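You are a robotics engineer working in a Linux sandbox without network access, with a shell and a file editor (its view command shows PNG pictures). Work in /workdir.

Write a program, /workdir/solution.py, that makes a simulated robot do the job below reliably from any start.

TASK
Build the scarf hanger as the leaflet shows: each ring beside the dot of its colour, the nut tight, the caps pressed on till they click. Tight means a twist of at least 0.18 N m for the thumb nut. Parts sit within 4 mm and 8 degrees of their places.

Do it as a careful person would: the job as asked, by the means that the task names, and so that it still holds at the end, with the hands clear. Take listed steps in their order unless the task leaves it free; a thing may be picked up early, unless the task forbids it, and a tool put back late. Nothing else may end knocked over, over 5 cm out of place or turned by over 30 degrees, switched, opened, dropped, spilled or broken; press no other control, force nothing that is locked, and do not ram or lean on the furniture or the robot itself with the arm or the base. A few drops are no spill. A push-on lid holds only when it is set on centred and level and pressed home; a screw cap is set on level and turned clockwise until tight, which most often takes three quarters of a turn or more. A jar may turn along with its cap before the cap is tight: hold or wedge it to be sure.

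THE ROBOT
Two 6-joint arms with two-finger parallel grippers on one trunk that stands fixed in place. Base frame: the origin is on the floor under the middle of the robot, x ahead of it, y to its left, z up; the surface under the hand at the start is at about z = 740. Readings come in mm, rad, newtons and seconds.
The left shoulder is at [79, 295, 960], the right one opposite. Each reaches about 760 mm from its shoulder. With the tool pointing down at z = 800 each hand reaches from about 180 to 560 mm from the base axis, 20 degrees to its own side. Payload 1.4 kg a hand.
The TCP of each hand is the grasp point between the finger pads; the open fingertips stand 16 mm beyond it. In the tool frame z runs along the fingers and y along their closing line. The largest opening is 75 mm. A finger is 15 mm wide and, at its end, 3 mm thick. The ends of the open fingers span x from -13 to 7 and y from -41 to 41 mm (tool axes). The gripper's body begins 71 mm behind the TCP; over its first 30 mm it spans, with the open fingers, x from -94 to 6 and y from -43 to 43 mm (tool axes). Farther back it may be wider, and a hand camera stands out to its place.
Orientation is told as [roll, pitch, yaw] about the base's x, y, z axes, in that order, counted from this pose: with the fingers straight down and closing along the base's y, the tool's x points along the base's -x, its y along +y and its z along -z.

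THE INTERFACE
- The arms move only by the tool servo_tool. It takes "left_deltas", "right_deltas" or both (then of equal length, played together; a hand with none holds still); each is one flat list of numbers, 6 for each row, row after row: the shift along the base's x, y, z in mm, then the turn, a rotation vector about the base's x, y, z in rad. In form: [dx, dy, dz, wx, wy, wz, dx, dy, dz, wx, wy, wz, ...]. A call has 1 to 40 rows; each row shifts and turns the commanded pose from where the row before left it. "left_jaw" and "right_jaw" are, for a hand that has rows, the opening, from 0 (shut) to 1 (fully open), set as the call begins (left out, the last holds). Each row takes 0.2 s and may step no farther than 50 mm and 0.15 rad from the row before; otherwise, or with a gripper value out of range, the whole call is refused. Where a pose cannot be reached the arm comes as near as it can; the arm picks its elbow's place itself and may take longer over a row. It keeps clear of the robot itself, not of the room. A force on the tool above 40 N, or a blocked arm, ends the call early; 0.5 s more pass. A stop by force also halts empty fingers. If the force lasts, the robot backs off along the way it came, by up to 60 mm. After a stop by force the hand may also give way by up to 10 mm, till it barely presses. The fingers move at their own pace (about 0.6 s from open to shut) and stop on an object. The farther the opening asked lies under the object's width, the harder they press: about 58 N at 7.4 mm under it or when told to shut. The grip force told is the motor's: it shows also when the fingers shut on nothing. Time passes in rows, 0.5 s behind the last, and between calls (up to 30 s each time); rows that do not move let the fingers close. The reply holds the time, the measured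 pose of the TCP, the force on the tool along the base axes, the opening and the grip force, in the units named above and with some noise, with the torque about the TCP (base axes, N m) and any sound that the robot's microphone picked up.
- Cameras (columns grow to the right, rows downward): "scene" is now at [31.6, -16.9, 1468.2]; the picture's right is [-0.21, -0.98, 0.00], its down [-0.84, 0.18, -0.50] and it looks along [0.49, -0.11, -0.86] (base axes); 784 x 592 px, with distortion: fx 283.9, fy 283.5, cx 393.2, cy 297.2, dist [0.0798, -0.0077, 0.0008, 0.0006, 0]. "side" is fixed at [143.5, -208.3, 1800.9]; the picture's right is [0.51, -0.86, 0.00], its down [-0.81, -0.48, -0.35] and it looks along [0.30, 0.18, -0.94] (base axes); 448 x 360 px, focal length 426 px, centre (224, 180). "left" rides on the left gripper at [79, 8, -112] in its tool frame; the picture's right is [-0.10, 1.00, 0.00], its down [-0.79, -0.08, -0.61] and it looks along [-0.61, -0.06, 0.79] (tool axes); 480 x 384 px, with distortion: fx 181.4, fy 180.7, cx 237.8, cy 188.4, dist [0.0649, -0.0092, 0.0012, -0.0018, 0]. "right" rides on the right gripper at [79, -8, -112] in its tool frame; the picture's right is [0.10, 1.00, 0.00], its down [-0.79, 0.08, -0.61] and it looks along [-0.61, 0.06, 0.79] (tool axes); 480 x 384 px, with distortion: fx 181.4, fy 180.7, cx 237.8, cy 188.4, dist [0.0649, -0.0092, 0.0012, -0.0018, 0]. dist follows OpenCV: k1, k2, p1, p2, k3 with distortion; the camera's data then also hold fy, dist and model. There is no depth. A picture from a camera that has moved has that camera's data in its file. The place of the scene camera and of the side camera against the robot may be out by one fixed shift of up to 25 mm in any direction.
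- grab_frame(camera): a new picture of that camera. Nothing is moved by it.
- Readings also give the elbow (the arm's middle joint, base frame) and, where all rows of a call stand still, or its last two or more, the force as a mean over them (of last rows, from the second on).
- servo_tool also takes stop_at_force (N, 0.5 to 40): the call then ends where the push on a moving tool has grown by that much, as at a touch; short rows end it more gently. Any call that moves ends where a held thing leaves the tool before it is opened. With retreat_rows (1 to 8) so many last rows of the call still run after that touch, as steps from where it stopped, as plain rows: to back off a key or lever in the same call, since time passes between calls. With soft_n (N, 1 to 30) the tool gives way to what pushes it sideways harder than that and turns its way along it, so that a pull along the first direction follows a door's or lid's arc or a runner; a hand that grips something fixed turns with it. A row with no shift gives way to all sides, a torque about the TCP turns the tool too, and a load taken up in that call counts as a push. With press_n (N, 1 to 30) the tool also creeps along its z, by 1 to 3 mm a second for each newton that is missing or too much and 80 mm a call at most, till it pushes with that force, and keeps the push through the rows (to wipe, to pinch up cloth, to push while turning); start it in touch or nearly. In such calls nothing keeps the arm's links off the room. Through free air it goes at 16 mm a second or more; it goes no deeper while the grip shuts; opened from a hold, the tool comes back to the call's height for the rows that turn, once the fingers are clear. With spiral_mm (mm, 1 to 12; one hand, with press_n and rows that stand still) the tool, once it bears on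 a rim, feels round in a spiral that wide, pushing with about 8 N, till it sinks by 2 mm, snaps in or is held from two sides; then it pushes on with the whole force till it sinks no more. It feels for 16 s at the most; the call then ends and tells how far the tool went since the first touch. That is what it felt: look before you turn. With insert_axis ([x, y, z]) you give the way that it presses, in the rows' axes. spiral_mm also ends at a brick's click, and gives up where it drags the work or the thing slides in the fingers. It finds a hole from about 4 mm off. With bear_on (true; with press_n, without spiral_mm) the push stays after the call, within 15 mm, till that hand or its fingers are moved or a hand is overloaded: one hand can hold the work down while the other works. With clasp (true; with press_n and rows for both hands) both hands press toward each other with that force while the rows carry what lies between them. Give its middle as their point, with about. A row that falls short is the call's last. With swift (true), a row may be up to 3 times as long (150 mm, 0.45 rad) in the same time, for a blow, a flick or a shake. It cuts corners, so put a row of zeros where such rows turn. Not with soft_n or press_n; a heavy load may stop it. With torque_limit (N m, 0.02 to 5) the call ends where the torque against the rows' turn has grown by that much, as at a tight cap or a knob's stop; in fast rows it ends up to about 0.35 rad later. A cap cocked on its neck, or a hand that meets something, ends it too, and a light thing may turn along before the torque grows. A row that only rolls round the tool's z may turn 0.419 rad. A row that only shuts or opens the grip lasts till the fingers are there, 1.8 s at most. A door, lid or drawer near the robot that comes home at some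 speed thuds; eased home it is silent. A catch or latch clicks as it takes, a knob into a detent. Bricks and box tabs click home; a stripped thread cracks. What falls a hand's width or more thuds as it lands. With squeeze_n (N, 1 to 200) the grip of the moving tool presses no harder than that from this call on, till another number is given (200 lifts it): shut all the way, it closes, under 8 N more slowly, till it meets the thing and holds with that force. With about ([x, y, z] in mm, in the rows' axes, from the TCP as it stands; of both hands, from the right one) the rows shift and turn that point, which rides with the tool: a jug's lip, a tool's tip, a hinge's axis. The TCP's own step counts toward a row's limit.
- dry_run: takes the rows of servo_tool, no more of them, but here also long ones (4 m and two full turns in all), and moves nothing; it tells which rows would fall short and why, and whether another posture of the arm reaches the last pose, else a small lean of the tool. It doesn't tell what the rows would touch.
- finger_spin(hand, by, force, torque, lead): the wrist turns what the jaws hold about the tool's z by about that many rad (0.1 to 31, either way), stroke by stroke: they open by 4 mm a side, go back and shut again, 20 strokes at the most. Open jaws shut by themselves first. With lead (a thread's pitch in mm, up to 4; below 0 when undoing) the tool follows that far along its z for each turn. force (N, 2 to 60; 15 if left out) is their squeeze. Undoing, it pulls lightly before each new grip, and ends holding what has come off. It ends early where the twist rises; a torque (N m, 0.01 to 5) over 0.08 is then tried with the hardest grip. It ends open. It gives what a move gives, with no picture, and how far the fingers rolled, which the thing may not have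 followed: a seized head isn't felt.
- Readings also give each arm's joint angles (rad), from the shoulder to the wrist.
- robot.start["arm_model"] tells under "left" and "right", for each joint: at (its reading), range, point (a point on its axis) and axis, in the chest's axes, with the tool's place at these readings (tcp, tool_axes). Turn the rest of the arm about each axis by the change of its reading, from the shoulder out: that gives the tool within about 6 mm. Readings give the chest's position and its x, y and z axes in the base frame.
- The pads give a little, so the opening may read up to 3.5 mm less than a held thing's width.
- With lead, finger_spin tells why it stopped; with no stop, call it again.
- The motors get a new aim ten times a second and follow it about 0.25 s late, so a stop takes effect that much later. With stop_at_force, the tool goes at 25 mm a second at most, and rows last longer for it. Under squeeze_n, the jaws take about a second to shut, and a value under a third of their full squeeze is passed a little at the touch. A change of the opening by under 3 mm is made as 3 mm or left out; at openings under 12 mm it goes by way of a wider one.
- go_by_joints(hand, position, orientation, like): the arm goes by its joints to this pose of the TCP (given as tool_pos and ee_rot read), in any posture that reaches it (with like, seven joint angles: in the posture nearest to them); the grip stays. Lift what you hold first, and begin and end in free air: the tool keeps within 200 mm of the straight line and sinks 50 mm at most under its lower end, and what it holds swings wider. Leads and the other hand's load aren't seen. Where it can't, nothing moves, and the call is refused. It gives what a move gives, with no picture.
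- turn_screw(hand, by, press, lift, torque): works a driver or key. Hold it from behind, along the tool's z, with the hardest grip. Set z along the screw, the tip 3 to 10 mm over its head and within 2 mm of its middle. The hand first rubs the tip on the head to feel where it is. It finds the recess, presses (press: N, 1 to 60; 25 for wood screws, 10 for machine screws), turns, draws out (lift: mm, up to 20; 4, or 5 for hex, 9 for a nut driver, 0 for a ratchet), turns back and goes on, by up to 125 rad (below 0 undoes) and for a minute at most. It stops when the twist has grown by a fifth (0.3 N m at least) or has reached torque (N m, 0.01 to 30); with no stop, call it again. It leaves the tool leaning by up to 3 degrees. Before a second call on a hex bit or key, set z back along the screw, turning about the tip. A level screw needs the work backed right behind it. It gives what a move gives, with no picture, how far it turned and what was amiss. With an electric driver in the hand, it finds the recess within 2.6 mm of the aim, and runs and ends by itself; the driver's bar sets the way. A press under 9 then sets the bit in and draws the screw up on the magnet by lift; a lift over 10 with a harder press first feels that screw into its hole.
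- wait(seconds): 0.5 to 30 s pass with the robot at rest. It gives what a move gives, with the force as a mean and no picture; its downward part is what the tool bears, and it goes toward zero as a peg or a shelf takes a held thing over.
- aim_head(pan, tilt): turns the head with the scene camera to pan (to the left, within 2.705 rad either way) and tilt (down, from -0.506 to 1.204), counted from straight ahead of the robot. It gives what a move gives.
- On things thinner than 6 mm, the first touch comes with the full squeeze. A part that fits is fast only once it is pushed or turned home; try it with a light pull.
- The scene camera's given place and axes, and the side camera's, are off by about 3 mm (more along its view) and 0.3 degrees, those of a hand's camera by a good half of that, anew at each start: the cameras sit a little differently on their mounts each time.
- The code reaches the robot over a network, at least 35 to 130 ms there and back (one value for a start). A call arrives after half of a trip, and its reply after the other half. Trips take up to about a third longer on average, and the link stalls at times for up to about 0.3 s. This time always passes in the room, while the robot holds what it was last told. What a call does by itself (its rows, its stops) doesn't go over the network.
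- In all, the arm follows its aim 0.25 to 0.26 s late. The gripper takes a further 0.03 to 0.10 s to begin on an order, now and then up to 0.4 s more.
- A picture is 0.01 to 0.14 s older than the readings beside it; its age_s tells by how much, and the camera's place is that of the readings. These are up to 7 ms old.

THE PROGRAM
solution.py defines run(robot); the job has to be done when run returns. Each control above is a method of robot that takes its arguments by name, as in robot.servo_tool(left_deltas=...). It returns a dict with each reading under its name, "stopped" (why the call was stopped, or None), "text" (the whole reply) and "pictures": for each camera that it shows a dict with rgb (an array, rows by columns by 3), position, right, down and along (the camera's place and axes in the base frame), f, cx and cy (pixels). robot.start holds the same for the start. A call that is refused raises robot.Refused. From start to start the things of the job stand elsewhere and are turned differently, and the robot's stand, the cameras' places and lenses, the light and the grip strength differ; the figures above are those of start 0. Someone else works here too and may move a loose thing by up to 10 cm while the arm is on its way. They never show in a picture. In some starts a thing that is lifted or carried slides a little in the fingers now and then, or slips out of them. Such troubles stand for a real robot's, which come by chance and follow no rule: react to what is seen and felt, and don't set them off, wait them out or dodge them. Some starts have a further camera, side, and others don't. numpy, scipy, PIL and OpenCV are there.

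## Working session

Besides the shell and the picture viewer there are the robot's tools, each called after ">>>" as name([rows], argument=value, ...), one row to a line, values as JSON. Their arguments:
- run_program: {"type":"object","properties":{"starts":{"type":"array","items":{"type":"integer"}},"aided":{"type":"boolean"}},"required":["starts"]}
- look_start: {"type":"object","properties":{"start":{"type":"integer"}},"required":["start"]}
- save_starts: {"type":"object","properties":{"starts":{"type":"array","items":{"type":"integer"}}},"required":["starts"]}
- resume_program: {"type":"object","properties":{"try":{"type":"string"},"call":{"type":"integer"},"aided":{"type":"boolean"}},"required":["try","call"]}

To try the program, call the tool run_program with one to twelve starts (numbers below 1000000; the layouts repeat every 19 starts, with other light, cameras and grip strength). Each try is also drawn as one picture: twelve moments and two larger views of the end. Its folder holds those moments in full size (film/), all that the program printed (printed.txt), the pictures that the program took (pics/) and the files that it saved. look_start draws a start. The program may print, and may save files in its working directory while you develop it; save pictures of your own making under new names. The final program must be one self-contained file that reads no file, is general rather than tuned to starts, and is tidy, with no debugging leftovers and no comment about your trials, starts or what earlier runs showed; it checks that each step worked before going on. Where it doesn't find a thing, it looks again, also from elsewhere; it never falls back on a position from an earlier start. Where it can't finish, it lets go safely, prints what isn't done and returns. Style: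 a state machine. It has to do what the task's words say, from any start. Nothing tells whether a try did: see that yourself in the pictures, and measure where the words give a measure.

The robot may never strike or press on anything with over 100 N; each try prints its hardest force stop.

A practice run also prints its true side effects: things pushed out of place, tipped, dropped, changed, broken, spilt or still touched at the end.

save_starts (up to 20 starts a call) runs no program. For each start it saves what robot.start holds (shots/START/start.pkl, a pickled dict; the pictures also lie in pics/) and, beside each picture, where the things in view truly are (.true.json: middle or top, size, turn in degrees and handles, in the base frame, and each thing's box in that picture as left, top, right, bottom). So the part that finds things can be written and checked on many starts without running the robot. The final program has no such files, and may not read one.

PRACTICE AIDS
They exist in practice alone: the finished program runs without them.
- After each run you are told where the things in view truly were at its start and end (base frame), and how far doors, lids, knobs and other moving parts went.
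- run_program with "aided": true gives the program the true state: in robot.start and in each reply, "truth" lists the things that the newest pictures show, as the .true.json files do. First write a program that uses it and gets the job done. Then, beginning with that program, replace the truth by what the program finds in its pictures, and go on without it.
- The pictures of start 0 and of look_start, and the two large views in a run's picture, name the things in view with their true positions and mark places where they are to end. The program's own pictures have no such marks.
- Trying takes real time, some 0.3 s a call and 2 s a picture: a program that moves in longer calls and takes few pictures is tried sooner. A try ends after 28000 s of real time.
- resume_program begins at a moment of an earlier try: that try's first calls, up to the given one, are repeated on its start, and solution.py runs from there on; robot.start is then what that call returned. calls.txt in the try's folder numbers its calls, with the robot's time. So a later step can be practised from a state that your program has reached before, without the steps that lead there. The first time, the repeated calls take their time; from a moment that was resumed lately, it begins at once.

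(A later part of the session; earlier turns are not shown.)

>>> resume_program(try="014_start4", call=95)

```text
start 4: the program crashed; ended at 506 s after 176 calls; force stops 0; side effects: none; picture: runs/020_start4/film.png
truly, at the start (base frame, mm): hanger bar middle [300.0, 2.0, 755.0], turned -90.0 degrees; hanger ring middle [409.0, -441.0, 746.0], turned -98.0 degrees; hanger ring middle [514.0, -327.0, 746.0], turned -66.0 degrees; hanger ring middle [307.0, -310.0, 746.0], turned 8.0 degrees; hanger ring middle [241.0, -430.0, 746.0], turned -9.0 degrees; hanger ring middle [401.0, -306.0, 746.0], turned 173.0 degrees; hanger hook middle [483.0, 387.0, 746.0], turned -67.0 degrees; clamp disc middle [485.0, 269.0, 744.0], turned -32.0 degrees; thumb nut middle [410.0, 89.0, 746.0], turned 44.0 degrees; ring cap middle [310.0, 300.0, 747.0], turned -158.0 degrees; ring cap middle [250.0, 280.0, 747.0], turned -122.0 degrees; ring cap middle [262.0, 357.0, 747.0], turned 88.0 degrees; ring cap middle [370.0, 230.0, 747.0], turned -27.0 degrees; ring cap middle [349.0, 353.0, 747.0], turned 45.0 degrees; rolled undercap middle [110.0, -625.0, 775.0], turned -90.0 degrees; leaflet middle [528.0, 2.0, 888.0], turned -90.0 degrees
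truly, at the end (base frame, mm): hanger bar middle [300.0, 2.0, 755.0], turned -90.0 degrees; hanger ring middle [409.0, -441.0, 746.0], turned -98.0 degrees; hanger ring middle [514.0, -327.0, 746.0], turned -66.0 degrees; hanger ring middle [307.0, -310.0, 746.0], turned 8.0 degrees; hanger ring middle [241.0, -430.0, 746.0], turned -9.0 degrees; hanger ring middle [401.0, -306.0, 746.0], turned 173.0 degrees; hanger hook middle [362.0, 0.0, 746.0], turned -91.0 degrees; clamp disc middle [319.0, 1.0, 756.0], turned -45.0 degrees; thumb nut middle [407.0, 95.0, 746.0], turned 73.0 degrees; ring cap middle [310.0, 300.0, 747.0], turned -158.0 degrees; ring cap middle [250.0, 280.0, 747.0], turned -122.0 degrees; ring cap middle [262.0, 357.0, 747.0], turned 88.0 degrees; ring cap middle [370.0, 230.0, 747.0], turned -27.0 degrees; ring cap middle [349.0, 353.0, 747.0], turned 45.0 degrees; leaflet middle [528.0, 2.0, 888.0], turned -90.0 degrees; lip balm middle [190.0, -625.0, 772.0], turned -90.0 degrees
8. ] 0.5585053606381855 [404.28  89.86 740.  ] False 2.974775791168213
pick thumb nut n45/0.70 p[430.92 172.1  738.53] r[0.02 0.04 0.  ] sw-0.12 [-2.8   2.3  -1.47]
floor -1.69 seen -1.47
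shut [-2.49 -0.61] 3.29 24.80
grip n31/0.91 p[411.01 218.22 738.41] r[-0.01 -0.01  6.4 ] sw-0.00 [1.67 0.08 0.11] [-0.01 -0.01  0.  ] 24.80
HOP thumb nut left [ 0.    0.   -0.31 28.  ] 0.4188790204786391 [404.28  89.86 740.  ] False 2.548311233520508
pick thumb nut n53/0.83 p[409.14  89.7  739.6 ] r[-0.03 -0.    0.  ] sw-0.15 [-2.08  1.66 -0.4 ]
floor -1.09 seen -0.40
shut [-3.18  1.83] 2.96 26.50
grip n37/0.80 p[362.03 212.34 738.98] r[ 0.   -0.01 17.99] sw-0.06 [-0.1  -0.17  0.06] [ 0.   -0.01 -0.  ] 26.50
HOP thumb nut left [ 0.    0.   -0.31 28.  ] 0.4188790204786391 [404.28  89.86 740.  ] False 2.548311233520508
pick thumb nut n59/0.92 p[406.22  89.62 739.64] r[-0.02  0.03  0.  ] sw-0.10 [-2.28  1.73 -0.36]
floor -1.23 seen -0.36
shut [-1.45  0.34] 1.89 26.50
grip n37/0.82 p[359.75 210.16 738.82] r[ 0.    0.   17.93] sw-0.09 [-0.04 -0.12  0.05] [-0.  0.  0.] 26.50
HOP thumb nut left [ 0.    0.   -0.73 28.  ] 0.4188790204786391 [404.28  89.86 740.  ] False 2.548311233520508
pick thumb nut n49/0.77 p[404.54  90.73 739.29] r[-0.04  0.05 -0.  ] sw-0.12 [-1.74  1.56 -0.71]
floor -1.20 seen -0.71
shut [-2.48  0.53] 3.02 25.00
grip n34/0.77 p[241.39 336.97 738.81] r[ 0.03  0.   42.06] sw-0.11 [ 1.3  -0.09  0.01] [ 0.02  0.02 -0.  ] 25.00
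HOP thumb nut left [ 0.    0.   -0.31 28.  ] 0.4188790204786391 [404.28  89.86 740.  ] False 2.548311233520508
pick thumb nut n58/0.91 p[406.98  89.08 738.99] r[-0.04 -0.    0.  ] sw-0.11 [-1.14  1.47 -1.01]
floor -1.34 seen -1.01
shut [-0.89 -0.  ] 3.06 26.70
grip n34/0.72 p[360.46 209.57 738.7 ] r[-0.01 -0.   17.89] sw-0.10 [ 0.19 -0.04  0.04] [-0.01 -0.    0.  ] 26.70
Traceback (most recent call last):
  File "solution.py", line 1426, in run
    b.survey();fetch(b,seat);b.thread(seat);a=b.hold.arm;a.turn_about(b.hold.pose[:3,3],[-.3]);a.rise_to(a.tool[2,3]+.7);b.release();seat.filled=True;save_state(b)
                             ~~~~~~~~^^^^^^
  File "solution.py", line 1287, in thread
    hold, arm = self.hold, self.hold.arm
                           ^^^^^^^^^^^^^
AttributeError: 'NoneType' object has no attribute 'arm'
```

```bash
cd /workdir; cat runs/020_start4/printed.txt | head -56 | cut -c1-200
```

```text
HOP thumb nut left [ 0.    0.   -0.31 28.  ] 0.4188790204786391 [404.28  89.86 740.  ] False 2.548311233520508
pick thumb nut n55/0.86 p[407.17  85.12 739.06] r[0.03 0.03 0.  ] sw-0.11 [-1.71  1.61 -0.94]
floor -1.18 seen -0.94
shut [-2.62  0.79] 2.03 25.20
grip n35/0.78 p[360.19 206.59 738.82] r[ 0.01  0.03 17.97] sw-0.10 [-1.11 -0.02  0.  ] [-0.    0.04  0.  ] 25.20
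HOP thumb nut left [ 0.    0.   -0.52 28.  ] 0.4188790204786391 [404.28  89.86 740.  ] False 2.548311233520508
pick thumb nut n54/0.84 p[404.63  90.82 739.67] r[-0.02  0.05 -0.  ] sw-0.10 [-2.19  1.6  -0.33]
floor -1.36 seen -0.33
shut [-1.7  -0.11] 2.32 25.80
grip n32/0.73 p[306.15 280.29 738.66] r[ 0.01  0.   30.07] sw-0.11 [ 0.44 -0.05  0.02] [0.   0.01 0.  ] 25.80
HOP thumb nut left [ 0.    0.   -0.52 28.  ] 0.4188790204786391 [404.28  89.86 740.  ] False 2.548311233520508
pick thumb nut n5/0.08 p[404.34  88.12 739.74] r[-0. -0.  0.] sw0.02 [-2.42 -0.37 -0.26]
TROUBLE the thumb nut is not where it was
HOP thumb nut left [ 0.   0.  -0.1 28. ] 0.5585053606381855 [404.28  89.86 740.  ] False 2.974775791168213
pick thumb nut n45/0.70 p[430.92 172.1  738.53] r[0.02 0.04 0.  ] sw-0.12 [-2.8   2.3  -1.47]
floor -1.69 seen -1.47
shut [-2.49 -0.61] 3.29 24.80
grip n31/0.91 p[411.01 218.22 738.41] r[-0.01 -0.01  6.4 ] sw-0.00 [1.67 0.08 0.11] [-0.01 -0.01  0.  ] 24.80
HOP thumb nut left [ 0.    0.   -0.31 28.  ] 0.4188790204786391 [404.28  89.86 740.  ] False 2.548311233520508
pick thumb nut n53/0.83 p[409.14  89.7  739.6 ] r[-0.03 -0.    0.  ] sw-0.15 [-2.08  1.66 -0.4 ]
floor -1.09 seen -0.40
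shut [-3.18  1.83] 2.96 26.50
grip n37/0.80 p[362.03 212.34 738.98] r[ 0.   -0.01 17.99] sw-0.06 [-0.1  -0.17  0.06] [ 0.   -0.01 -0.  ] 26.50
HOP thumb nut left [ 0.    0.   -0.31 28.  ] 0.4188790204786391 [404.28  89.86 740.  ] False 2.548311233520508
pick thumb nut n59/0.92 p[406.22  89.62 739.64] r[-0.02  0.03  0.  ] sw-0.10 [-2.28  1.73 -0.36]
floor -1.23 seen -0.36
shut [-1.45  0.34] 1.89 26.50
grip n37/0.82 p[359.75 210.16 738.82] r[ 0.    0.   17.93] sw-0.09 [-0.04 -0.12  0.05] [-0.  0.  0.] 26.50
HOP thumb nut left [ 0.    0.   -0.73 28.  ] 0.4188790204786391 [404.28  89.86 740.  ] False 2.548311233520508
pick thumb nut n49/0.77 p[404.54  90.73 739.29] r[-0.04  0.05 -0.  ] sw-0.12 [-1.74  1.56 -0.71]
floor -1.20 seen -0.71
shut [-2.48  0.53] 3.02 25.00
grip n34/0.77 p[241.39 336.97 738.81] r[ 0.03  0.   42.06] sw-0.11 [ 1.3  -0.09  0.01] [ 0.02  0.02 -0.  ] 25.00
HOP thumb nut left [ 0.    0.   -0.31 28.  ] 0.4188790204786391 [404.28  89.86 740.  ] False 2.548311233520508
pick thumb nut n58/0.91 p[406.98  89.08 738.99] r[-0.04 -0.    0.  ] sw-0.11 [-1.14  1.47 -1.01]
floor -1.34 seen -1.01
shut [-0.89 -0.  ] 3.06 26.70
grip n34/0.72 p[360.46 209.57 738.7 ] r[-0.01 -0.   17.89] sw-0.10 [ 0.19 -0.04  0.04] [-0.01 -0.    0.  ] 26.70
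Traceback (most recent call last):
  File "solution.py", line 1426, in run
    b.survey();fetch(b,seat);b.thread(seat);a=b.hold.arm;a.turn_about(b.hold.pose[:3,3],[-.3]);a.rise_to(a.tool[2,3]+.7);b.release();seat.filled=True;save_state(b)
                             ~~~~~~~~^^^^^^
  File "solution.py", line 1287, in thread
    hold, arm = self.hold, self.hold.arm
                           ^^^^^^^^^^^^^
AttributeError: 'NoneType' object has no attribute 'arm'
```

```bash
cd /workdir && ls && wc -l src/*.py *.py && cat build.py devtail.py
```

```text
bak
build.py
col2.py
colours.py
dev.py
devtail.py
exp1.py
exp_base.py
exp_cal.py
fing.py
fit2.py
fit3.py
fit4.py
fitbar.py
kin.py
mont.py
montage.py
pics
rp.py
runs
shots
shp0.py
shp1.py
shp2.py
solution.py
src
start0
t_back.py
t_back2.py
t_cal.py
t_cal2.py
t_fric.py
t_layouts.py
t_search.py
t_survey.py
tmp
x1.py
x2.py
x3.py
x4.py
x5.py
x6.py
x7.py
   167 src/a_geom.py
   158 src/b_view.py
   242 src/c_things.py
   174 src/d_arm.py
   173 src/e_bench.py
    34 src/f_survey.py
   152 src/g_plan.py
   236 src/h_job.py
     5 build.py
    32 col2.py
    17 colours.py
    48 dev.py
    63 devtail.py
    20 exp1.py
    18 exp_base.py
    27 exp_cal.py
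    33 fing.py
    24 fit2.py
    36 fit3.py
    13 fit4.py
    77 fitbar.py
    23 kin.py
    16 mont.py
    11 montage.py
     9 rp.py
    33 shp0.py
    48 shp1.py
    50 shp2.py
  1439 solution.py
     2 t_back.py
    15 t_back2.py
    11 t_cal.py
    28 t_cal2.py
    32 t_fric.py
    53 t_layouts.py
    22 t_search.py
    29 t_survey.py
     6 x1.py
    30 x2.py
    13 x3.py
    23 x4.py
     9 x5.py
    17 x6.py
    21 x7.py
  3689 total
import sys,glob
s=''.join(open(f).read() for f in sorted(glob.glob('/workdir/src/*.py')))
s+=open('/workdir/devtail.py').read()
for f in sys.argv[1:]: s+=open(f).read()
open('/workdir/solution.py','w').write(s);compile(s,'solution.py','exec')


# ======== DEV
import pickle, time, base64, zlib, traceback
np.set_printoptions(precision=2, suppress=True, linewidth=190)
_N=[0];QUIET={'  touch','cand','  lag','bar','  stage'}
def overlay(view, fits, tag, k=2):
    im=cv2.resize(np.clip(view.rgb[...,::-1]*110,0,255).astype(np.uint8),None,fx=k,fy=k,interpolation=cv2.INTER_CUBIC)
    im[cv2.resize(view.hidden,None,fx=k,fy=k,interpolation=cv2.INTER_NEAREST)>0,0]+=20
    for f in fits:
        P,_=silhouette(f._outline,f.pose,view.pose[:3,3])
        for u,a,s in zip(view.project(P),f.agree,f.seen):
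            if s: cv2.circle(im,tuple(np.round((u+.5)*k-.5).astype(int).tolist()),0,(0,255,0) if a else (0,0,255),-1)
    _N[0]+=1;cv2.imwrite('o%03d_%s.png'%(_N[0],tag.replace(' ','_')),im)
_fi=Fit.__init__
def _fi2(self,view,outline,*a,**k):
    self._outline=outline;_fi(self,view,outline,*a,**k)
Fit.__init__=_fi2
def fs(f): return 'n%d/%.2f p%s r%s sw%.2f'%(f.count,f.share,f.pose[:3,3],np.degrees(Rotation.from_matrix(f.pose[:3,:3]).as_euler('xyz')),f.swell)
def note(tag,*a):
    fits=[x for x in a if isinstance(x,Fit)];views=[x for x in a if isinstance(x,View)]
    if tag not in QUIET: print(tag,*[fs(x) if isinstance(x,Fit) else ('%.2f'%x if isinstance(x,float) else x) for x in a if not isinstance(x,View)])
    if views and tag!='cand': overlay(views[0],fits,tag)

KINDS={k.name:k for k in [HOOK,DISC,NUT,CAP,BAR,*RINGS.values()]}
class _P(pickle.Pickler):
    def persistent_id(s,o):
        if isinstance(o,Kind): return o.name
        if o is s.robot: return '@robot'
        if isinstance(o,type) and o.__module__==__name__: return '@c'+o.__name__
        if isinstance(o,type(note)) and o.__module__==__name__: return '@c'+o.__name__
    def reducer_override(s,o):
        if type(o).__module__==__name__ and not isinstance(o,type): return _new,(type(o),),o.__dict__
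        return NotImplemented
def _new(c): return object.__new__(c)
class _U(pickle.Unpickler):
    def persistent_load(s,i): return s.robot if i=='@robot' else globals()[i[2:]] if i[:2]=='@c' else KINDS[i]
def save_state(b,name=None):
    n=getattr(b.robot,'n',0)+getattr(b.robot,'base',0)
    with open(name or 's%d.pkl'%n,'wb') as f:
        p=_P(f);p.robot=b.robot;fx=b.bench.fixed;b.bench.fixed=None;p.dump((n,{k:v for k,v in b.__dict__.items() if not callable(v)}));b.bench.fixed=fx

def load_state(robot,name):
    u=_U(open(name,'rb'));u.robot=robot;n,d=u.load();robot.base=n;b=_new(Builder);b.__dict__.update(d)
    b.bench.fixed={m:b.bench.furniture(m) for m in (16,50)};return b
def tr(a,name):
    return [(t['centre'],t.get('yaw')) for t in a.reply.get('truth',[]) if t['name']==name]
class Recorder:
    def __init__(s,robot):
        s.robot=robot;s.start=robot.start;s.Refused=robot.Refused;s.base=0;s.f=open('calls.pkl','wb');pickle.dump(dict(robot.start),s.f);s.n=0
    def __getattr__(s,name):
        def call(**k):
            r=getattr(s.robot,name)(**k);s.n+=1;pickle.dump((name,k,dict(r)),s.f);s.f.flush();return r
        return call
class Replay:
    class Refused(Exception): pass
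    def __init__(s,path): s.f=open(path,'rb');s.start=pickle.load(s.f);s.n=0;s.base=0
    def __getattr__(s,name):
        def call(**k):
            n,kk,r=pickle.load(s.f);s.n+=1
            if n!=name: raise EOFError('diverged at %d %s %s'%(s.n,n,name))
            return r
        return call
```

```bash
cd /workdir && cat src/a_geom.py src/b_view.py
```

```text
"""Builds the five-ring scarf hanger. Lengths are in mm, angles in rad, poses are 4 x 4 matrices."""
import copy

import cv2
import numpy as np
from scipy.ndimage import map_coordinates
from scipy.optimize import least_squares, linear_sum_assignment
from scipy.spatial.transform import Rotation

TABLE = 740.0
HANDS = ("left", "right")
UP = np.array([0.0, 0.0, 1.0])
TOOL_DOWN = np.diag([-1.0, 1.0, -1.0])


class Trouble(Exception):
    """A step went wrong in a way that another attempt may mend."""


# ---------------------------------------------------------------- geometry

def turn(axis, angle):
    """Rotation matrices about axis 0, 1 or 2."""
    angle = np.asarray(angle, float)
    i, j = (axis + 1) % 3, (axis + 2) % 3
    R = np.zeros(angle.shape + (3, 3))
    R[..., axis, axis] = 1
    R[..., i, i] = R[..., j, j] = np.cos(angle)
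    R[..., j, i] = np.sin(angle)
    R[..., i, j] = -np.sin(angle)
    return R


def pose(R, p):
    p = np.asarray(p, float)
    T = np.zeros(np.broadcast_shapes(R.shape[:-2], p.shape[:-1]) + (4, 4))
    T[..., :3, :3], T[..., :3, 3], T[..., 3, 3] = R, p, 1
    return T


def flat(x, y, yaw=0.0, z=TABLE):
    """The pose of a thing that lies level."""
    return pose(turn(2, yaw), np.stack(np.broadcast_arrays(x, y, z), -1))


def yaw_of(T):
    return np.arctan2(T[..., 1, 0], T[..., 0, 0])


def levelled(T, z=TABLE):
    return flat(T[0, 3], T[1, 3], yaw_of(T), z)


def raised(T, height):
    T = T.copy()
    T[..., 2, 3] += height
    return T


def carry(T, points):
    """Points of T's frame in the outer frame."""
    return np.asarray(points, float) @ np.swapaxes(T[..., :3, :3], -1, -2) + T[..., None, :3, 3]


def nudged(T, step):
    """T shifted by step[:3] and turned about its own origin by step[3:], in the outer frame's axes."""
    step = np.asarray(step, float)
    return pose(Rotation.from_rotvec(step[..., 3:6]).as_matrix() @ T[..., :3, :3], T[..., :3, 3] + step[..., :3])


def gap(A, B):
    """The step that nudges B onto A."""
    spin = Rotation.from_matrix(A[..., :3, :3] @ np.swapaxes(B[..., :3, :3], -1, -2)).as_rotvec()
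    return np.concatenate([A[..., :3, 3] - B[..., :3, 3], spin], -1)


def wrapped(angle):
    return (angle + np.pi) % (2 * np.pi) - np.pi


inv = np.linalg.inv
norm = np.linalg.norm


# ---------------------------------------------------------------- kinematics

ARM_BASE = {"left": np.array([60.0, 300.0, 960.0]), "right": np.array([60.0, -300.0, 960.0])}
LINKS = np.array([[20, 0, 0], [0, 0, 264], [245, 0, 60], [0, 0, -74], [0, 0, 0], [-44, 0, -166.3]])
JOINT_AXES = (2, 1, 1, 1, 0, 2)
JOINT_LOW = np.array([-2.0, -1.0, -1.15, -3.0, -1.4, -1.95])
JOINT_HIGH = np.array([2.0, 1.9, 1.38, -0.12, 1.4, 1.95])


def forward(hand, joints):
    """The tool's pose and the ends of the links, for any array of joint angles."""
    R, p, ends = np.eye(3), ARM_BASE[hand], []
    for i, axis in enumerate(JOINT_AXES):
        R = R @ turn(axis, joints[..., i])
        p = p + R @ LINKS[i]
        ends.append(p)
    return pose(R @ TOOL_DOWN, p), np.stack(ends, -2)


def inverse(hand, T):
    """Joint angles for any array of tool poses; beyond its reach the elbow comes out straight."""
    wrist = T[..., :3, 3] + T[..., :3, :3] @ LINKS[5] - ARM_BASE[hand]
    swing = np.arctan2(wrist[..., 1], wrist[..., 0])
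    M = turn(2, -swing) @ T[..., :3, :3] @ TOOL_DOWN
    pitch = np.arctan2(M[..., 0, 2], M[..., 2, 2])
    out = np.hypot(wrist[..., 0], wrist[..., 1]) - LINKS[0, 0] - LINKS[3, 2] * np.sin(pitch)
    up = wrist[..., 2] - LINKS[3, 2] * np.cos(pitch)
    upper, fore, span = norm(LINKS[1]), norm(LINKS[2]), np.hypot(out, up)
    shoulder = np.arctan2(out, up) - np.arccos(np.clip((upper**2 + span**2 - fore**2) / (2 * upper * span), -1, 1))
    elbow = np.arccos(np.clip((span**2 - upper**2 - fore**2) / (2 * upper * fore), -1, 1))
    elbow = elbow - np.arctan2(LINKS[2, 0], LINKS[2, 2])
    return np.stack([swing, shoulder, elbow, pitch - shoulder - elbow,
                     np.arcsin(np.clip(-M[..., 1, 2], -1, 1)), np.arctan2(M[..., 1, 0], M[..., 1, 1])], -1)


def joint_room(joints):
    """How far the joints are from their nearest limit."""
    return np.minimum(joints - JOINT_LOW, JOINT_HIGH - joints).min(-1)


# A stance is (x, y, height, yaw, pitch): where the fingertips are, how high above the table they end,
# and how the hand is turned about the vertical and leans about its closing line, which stays level.
TIP = np.array([0.5, 0.0, 13.0])


def tool_at(stance):
    x, y, height, yaw, pitch = np.moveaxis(np.asarray(stance, float), -1, 0)
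    R = turn(2, yaw) @ turn(1, -pitch) @ TOOL_DOWN
    z = TABLE + height + 3.0 * np.cos(pitch) + 4.5 * np.abs(np.sin(pitch))
    return pose(R, np.stack([x, y, z], -1) - R @ TIP)


def stance_of(tool):
    yaw = np.arctan2(-tool[0, 1], tool[1, 1])
    lean = turn(2, -yaw) @ tool[:3, 2]
    stance = np.r_[carry(tool, [TIP])[0, :2], 0, yaw, np.arctan2(lean[0], -lean[2])]
    stance[2] = tool[2, 3] - tool_at(stance)[2, 3]
    return stance


def at_height(stance, height):
    stance = np.array(stance, float)
    stance[..., 2] = height
    return stance


# The hand's shape in the tool's frame; a finger's y counts from its pad.
FINGER = np.array([[-3, 0, 15.5], [4, 0, 15.5], [-3, 3, 15.5], [4, 3, 15.5], [-10, 0, 7], [6, 0, 7], [-10, 4.5, 7],
                   [6, 4.5, 7], [-24, 7, -9], [6, 7, -9], [-42, 18, -30], [8, 18, -30], [-60, 0, -50],
                   [-10, 47, -55], [-50, 47, -58]])
PALM = np.array([(x, y, z) for x in (-96, -62, -28, 8) for y in (-48, 0, 48) for z in (-70, -110, -160)]
                + [(x, y, z) for x, z in ((60, -110), (97, -97), (112, -117), (80, -145)) for y in (-30, 0, 30)])
FINGER_EDGE = np.array([[-25.6, 37.72, -8.92], [-19.6, 37.41, -1.92], [-13.6, 37.3, 5.08], [-8.6, 37.37, 11.08],
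                        [-3.6, 37.81, 17.08], [4.46, 38.8, 18.12], [5.4, 40.91, 14.26], [5.4, 41.97, 8.07],
                        [5.4, 43.07, 1.89], [5.4, 44.15, -4.3]])
FINGER_EDGE_NORMALS = np.array([[0, -1, 0]] * 5 + [[0.8, 0, 0.6]] + [[0, 0.9, 0.4]] * 4)
MIRROR = np.array([1, -1, 1])
WIDE_OPEN = 75.0


def fingers(width):
    finger = FINGER + (0, width / 2, 0)
    return np.array([finger, finger * MIRROR])


# ---------------------------------------------------------------- pictures

class View:
    """A picture with its lens and the best known pose of its camera."""

    def __init__(self, picture):
        self.rgb = np.asarray(picture["rgb"], np.float32)
        u, _, v = np.linalg.svd(np.array([picture["right"], picture["down"], picture["along"]], float).T)
        self.pose = pose(u @ v, picture["position"])
        self.focal = np.array([picture["f"], picture.get("fy", picture["f"])])
        self.centre = np.array([picture["cx"], picture["cy"]])
        self.dist = np.array(picture.get("dist", np.zeros(5)), float)
        self.hidden = np.zeros(self.rgb.shape[:2], np.uint8)

    def within(self, frame):
        """The same view in another frame."""
        view = copy.copy(self)
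        view.pose = inv(frame) @ self.pose
        return view

    def project(self, points):
        c = (np.asarray(points, float) - self.pose[:3, 3]) @ self.pose[:3, :3]
        depth = np.maximum(c[..., 2], np.maximum(0.45 * np.hypot(c[..., 0], c[..., 1]), 1e-6))
        x, y = c[..., 0] / depth, c[..., 1] / depth
        k1, k2, p1, p2 = self.dist[:4]
        r = x * x + y * y
        g = 1 + k1 * r + k2 * r * r
        bent = [x * g + 2 * p1 * x * y + p2 * (r + 2 * x * x), y * g + p1 * (r + 2 * y * y) + 2 * p2 * x * y]
        return np.stack(bent, -1) * self.focal + self.centre

    def shows(self, pixels, border=3):
        """Which pixels lie in the picture and are not hidden."""
        rows, cols = self.hidden.shape
        u, v = np.round(pixels[..., 0]).astype(int), np.round(pixels[..., 1]).astype(int)
        inside = (u >= border) & (u < cols - border) & (v >= border) & (v < rows - border)
        return inside & (self.hidden[v.clip(0, rows - 1), u.clip(0, cols - 1)] == 0)

    def hide(self, points, margin=2):
        """Marks what lies behind the convex hull of these points."""
        sight = points - self.pose[:3, 3]
        points = points[sight @ self.pose[:3, 2] > 0.2 * norm(sight, axis=1)]
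        if len(points):
            hull = cv2.convexHull(np.round(self.project(points)).astype(np.int32))
            cv2.fillConvexPoly(self.hidden, hull, 1)
            cv2.polylines(self.hidden, [hull], True, 1, 2 * margin + 1)

    def balance(self, table_points):
        """Scales the colours so that the bare table at these points comes out as (1, 1, 1)."""
        pixels = self.project(table_points)
        pixels = pixels[self.shows(pixels)]
        colours = 1 + (self.colours(pixels) if len(pixels) > 30 else self.rgb[self.hidden == 0][::17])
        usual = np.median(colours, 0)
        for _ in range(3):
            apart = np.abs(np.log(colours / usual)).max(1)
            usual = np.median(colours[apart <= max(0.25, np.quantile(apart, 0.2))], 0)
        self.rgb = self.rgb / usual.astype(np.float32)

    def colours(self, pixels):
        at = [pixels[..., 1], pixels[..., 0]]
        return np.stack([map_coordinates(self.rgb[..., k], at, order=1, mode="nearest") for k in range(3)], -1)


# An outline has one row for each sample of an edge: its place (x, y), its outward normal (2), the
# wall that stands on it (foot z, top z, rounding at the foot, rounding at the top) and the tint (3)
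# that grows from the outside to the inside.

def line(a, b, count, wall, tint):
    """Samples along a straight edge that has the thing on its left."""
    a, b = np.array(a, float), np.array(b, float)
    along = (b - a) / norm(b - a)
    places = a + (b - a) * ((np.arange(count) + 0.5) / count)[:, None]
    return np.c_[places, np.tile(np.r_[along[1], -along[0], wall, tint], (count, 1))]


def arc(centre, radius, count, wall, tint, span=(0, 360), hollow=False):
    """Samples along a round edge; a hollow one has the thing on its outside."""
    angles = np.radians(span[0] + (span[1] - span[0]) * (np.arange(count) + 0.5) / count)
    out = np.c_[np.cos(angles), np.sin(angles)]
    return np.c_[centre + radius * out, -out if hollow else out, np.tile(np.r_[wall, tint], (count, 1))]


def mark(z):
    """The wall of a flat mark or of a sharp rim."""
    return z, z, 0, 0


def silhouette(outline, T, eye):
    """The points of an outline that bound the thing as seen from eye, and their outward normals."""
    local_eye = carry(inv(T), [eye])[0]
    out = np.c_[outline[:, 2:4], np.zeros(len(outline))]
    foot, top, foot_round, top_round = outline[:, 4:8].T
    points = np.c_[outline[:, :2], top]
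    normals = np.cross(np.cross(UP, out), local_eye - points)
    normals /= norm(normals, axis=1, keepdims=True)
    far = normals[:, 2] > 0
    points[:, 2] = np.where(far, top - top_round, foot + foot_round)
    points += np.where(far, top_round, foot_round)[:, None] * (normals - out)
    return carry(T, points), normals @ T[:3, :3].T


def find_edges(view, points, normals, tints, reach):
    """Seeks each edge within reach pixels across its expected place. Gives which were in view, how far
    off each was found, how strong it was, and the pixels that it shifts for each mm of the point."""
    pixels = view.project(points)
    slopes = np.stack([view.project(points + 0.1 * axis) - pixels for axis in np.eye(3)], -1) / 0.1
    along = np.einsum("nij,nj->ni", slopes, np.cross(normals, points - view.pose[:3, 3]))
    along /= norm(along, axis=1, keepdims=True) + 1e-9
    across = along[:, ::-1] * [1, -1]
    across *= np.sign(np.einsum("ni,nij,nj->n", across, slopes, normals))[:, None]
    half = 2 if reach < 4 else 4
    steps = 0.5 * np.arange(-int(2 * reach) - half - 1, int(2 * reach) + half + 2)
    grid = pixels[:, None, None] + across[:, None, None] * steps[:, None, None]
    grid = grid + along[:, None, None] * np.array([[-0.9], [0], [0.9]])
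    profile = np.einsum("nsak,nk->ns", view.colours(grid), tints) / 3
    profile = cv2.GaussianBlur(profile, (5, 1), 1.0, borderType=cv2.BORDER_REPLICATE)
    drop, steps = profile[:, :-2 * half] - profile[:, 2 * half:], steps[half:-half]
    best = np.argmax(drop[:, 1:-1] * np.exp(-0.5 * (steps[1:-1] / reach) ** 2), 1) + 1
    before, peak, after = (drop[np.arange(len(best)), best + k] for k in (-1, 0, 1))
    offsets = steps[best] + 0.25 * np.clip((before - after) / np.minimum(before - 2 * peak + after, -1e-9), -2, 2)
    strength = np.where((peak >= before) & (peak >= after), peak, 0)
    return view.shows(pixels), offsets, strength, np.einsum("ni,nij->nj", across, slopes)


class Fit:
    """An outline fitted to the edges in a picture, from an expected pose with the given spread.

    The seventh unknown is the swelling of the outline by blur, in pixels."""
    EDGE_NOISE, SWELL, FAINT = 0.35, 0.25, 0.03

    def __init__(self, view, outline, expected, spread, reaches=(6, 4, 2.5, 1.5, 1.5), begin=None):
        self.pose, self.swell = expected if begin is None else begin, 0.0
        prior = np.diag(np.r_[spread, self.SWELL] ** -2.0)
        for reach in reaches:
            points, normals = silhouette(outline, self.pose, view.pose[:3, 3])
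            self.seen, offsets, strength, slopes = find_edges(view, points, normals, outline[:, 8:], reach)
            found = self.seen & (strength > self.FAINT)
            J = np.c_[slopes, np.cross(points - self.pose[:3, 3], slopes), np.ones(len(points))]
            pull = prior @ np.r_[gap(expected, self.pose), 0]
            noise, step = max(self.EDGE_NOISE, reach / 5), np.r_[np.zeros(6), self.swell]
            for scale in (3, 1.5, 1, 1, 1):
                weights = found / ((scale * noise) ** 2 + (offsets - J @ step) ** 2)
                self.information = (J.T * weights) @ J
                step = np.linalg.solve(self.information + prior, J.T @ (weights * offsets) + pull)
            self.pose, self.swell = nudged(self.pose, step), step[6]
        self.misses = offsets - J @ step
        self.agree = found & (np.abs(self.misses) < 0.8)
        self.count = int(self.agree.sum())
        self.share = self.count / max(self.seen.sum(), 1)
        self.score = np.minimum(strength[self.agree] / 0.2, 1).sum() - np.sum((gap(self.pose, expected) / spread) ** 2) / 2


def best_fit(view, outline, expected, spread, tries=14):
    """The best of the fits from several beginnings, as edges lead only from near by."""
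    steps = np.random.default_rng(0).normal(size=(tries, 6)) * spread * (np.arange(tries) > 0)[:, None]
    fits = [Fit(view, outline, expected, spread, (4, 2.5, 1.5, 1.5), begin) for begin in nudged(expected, steps)]
    return max(fits, key=lambda fit: fit.score)
```

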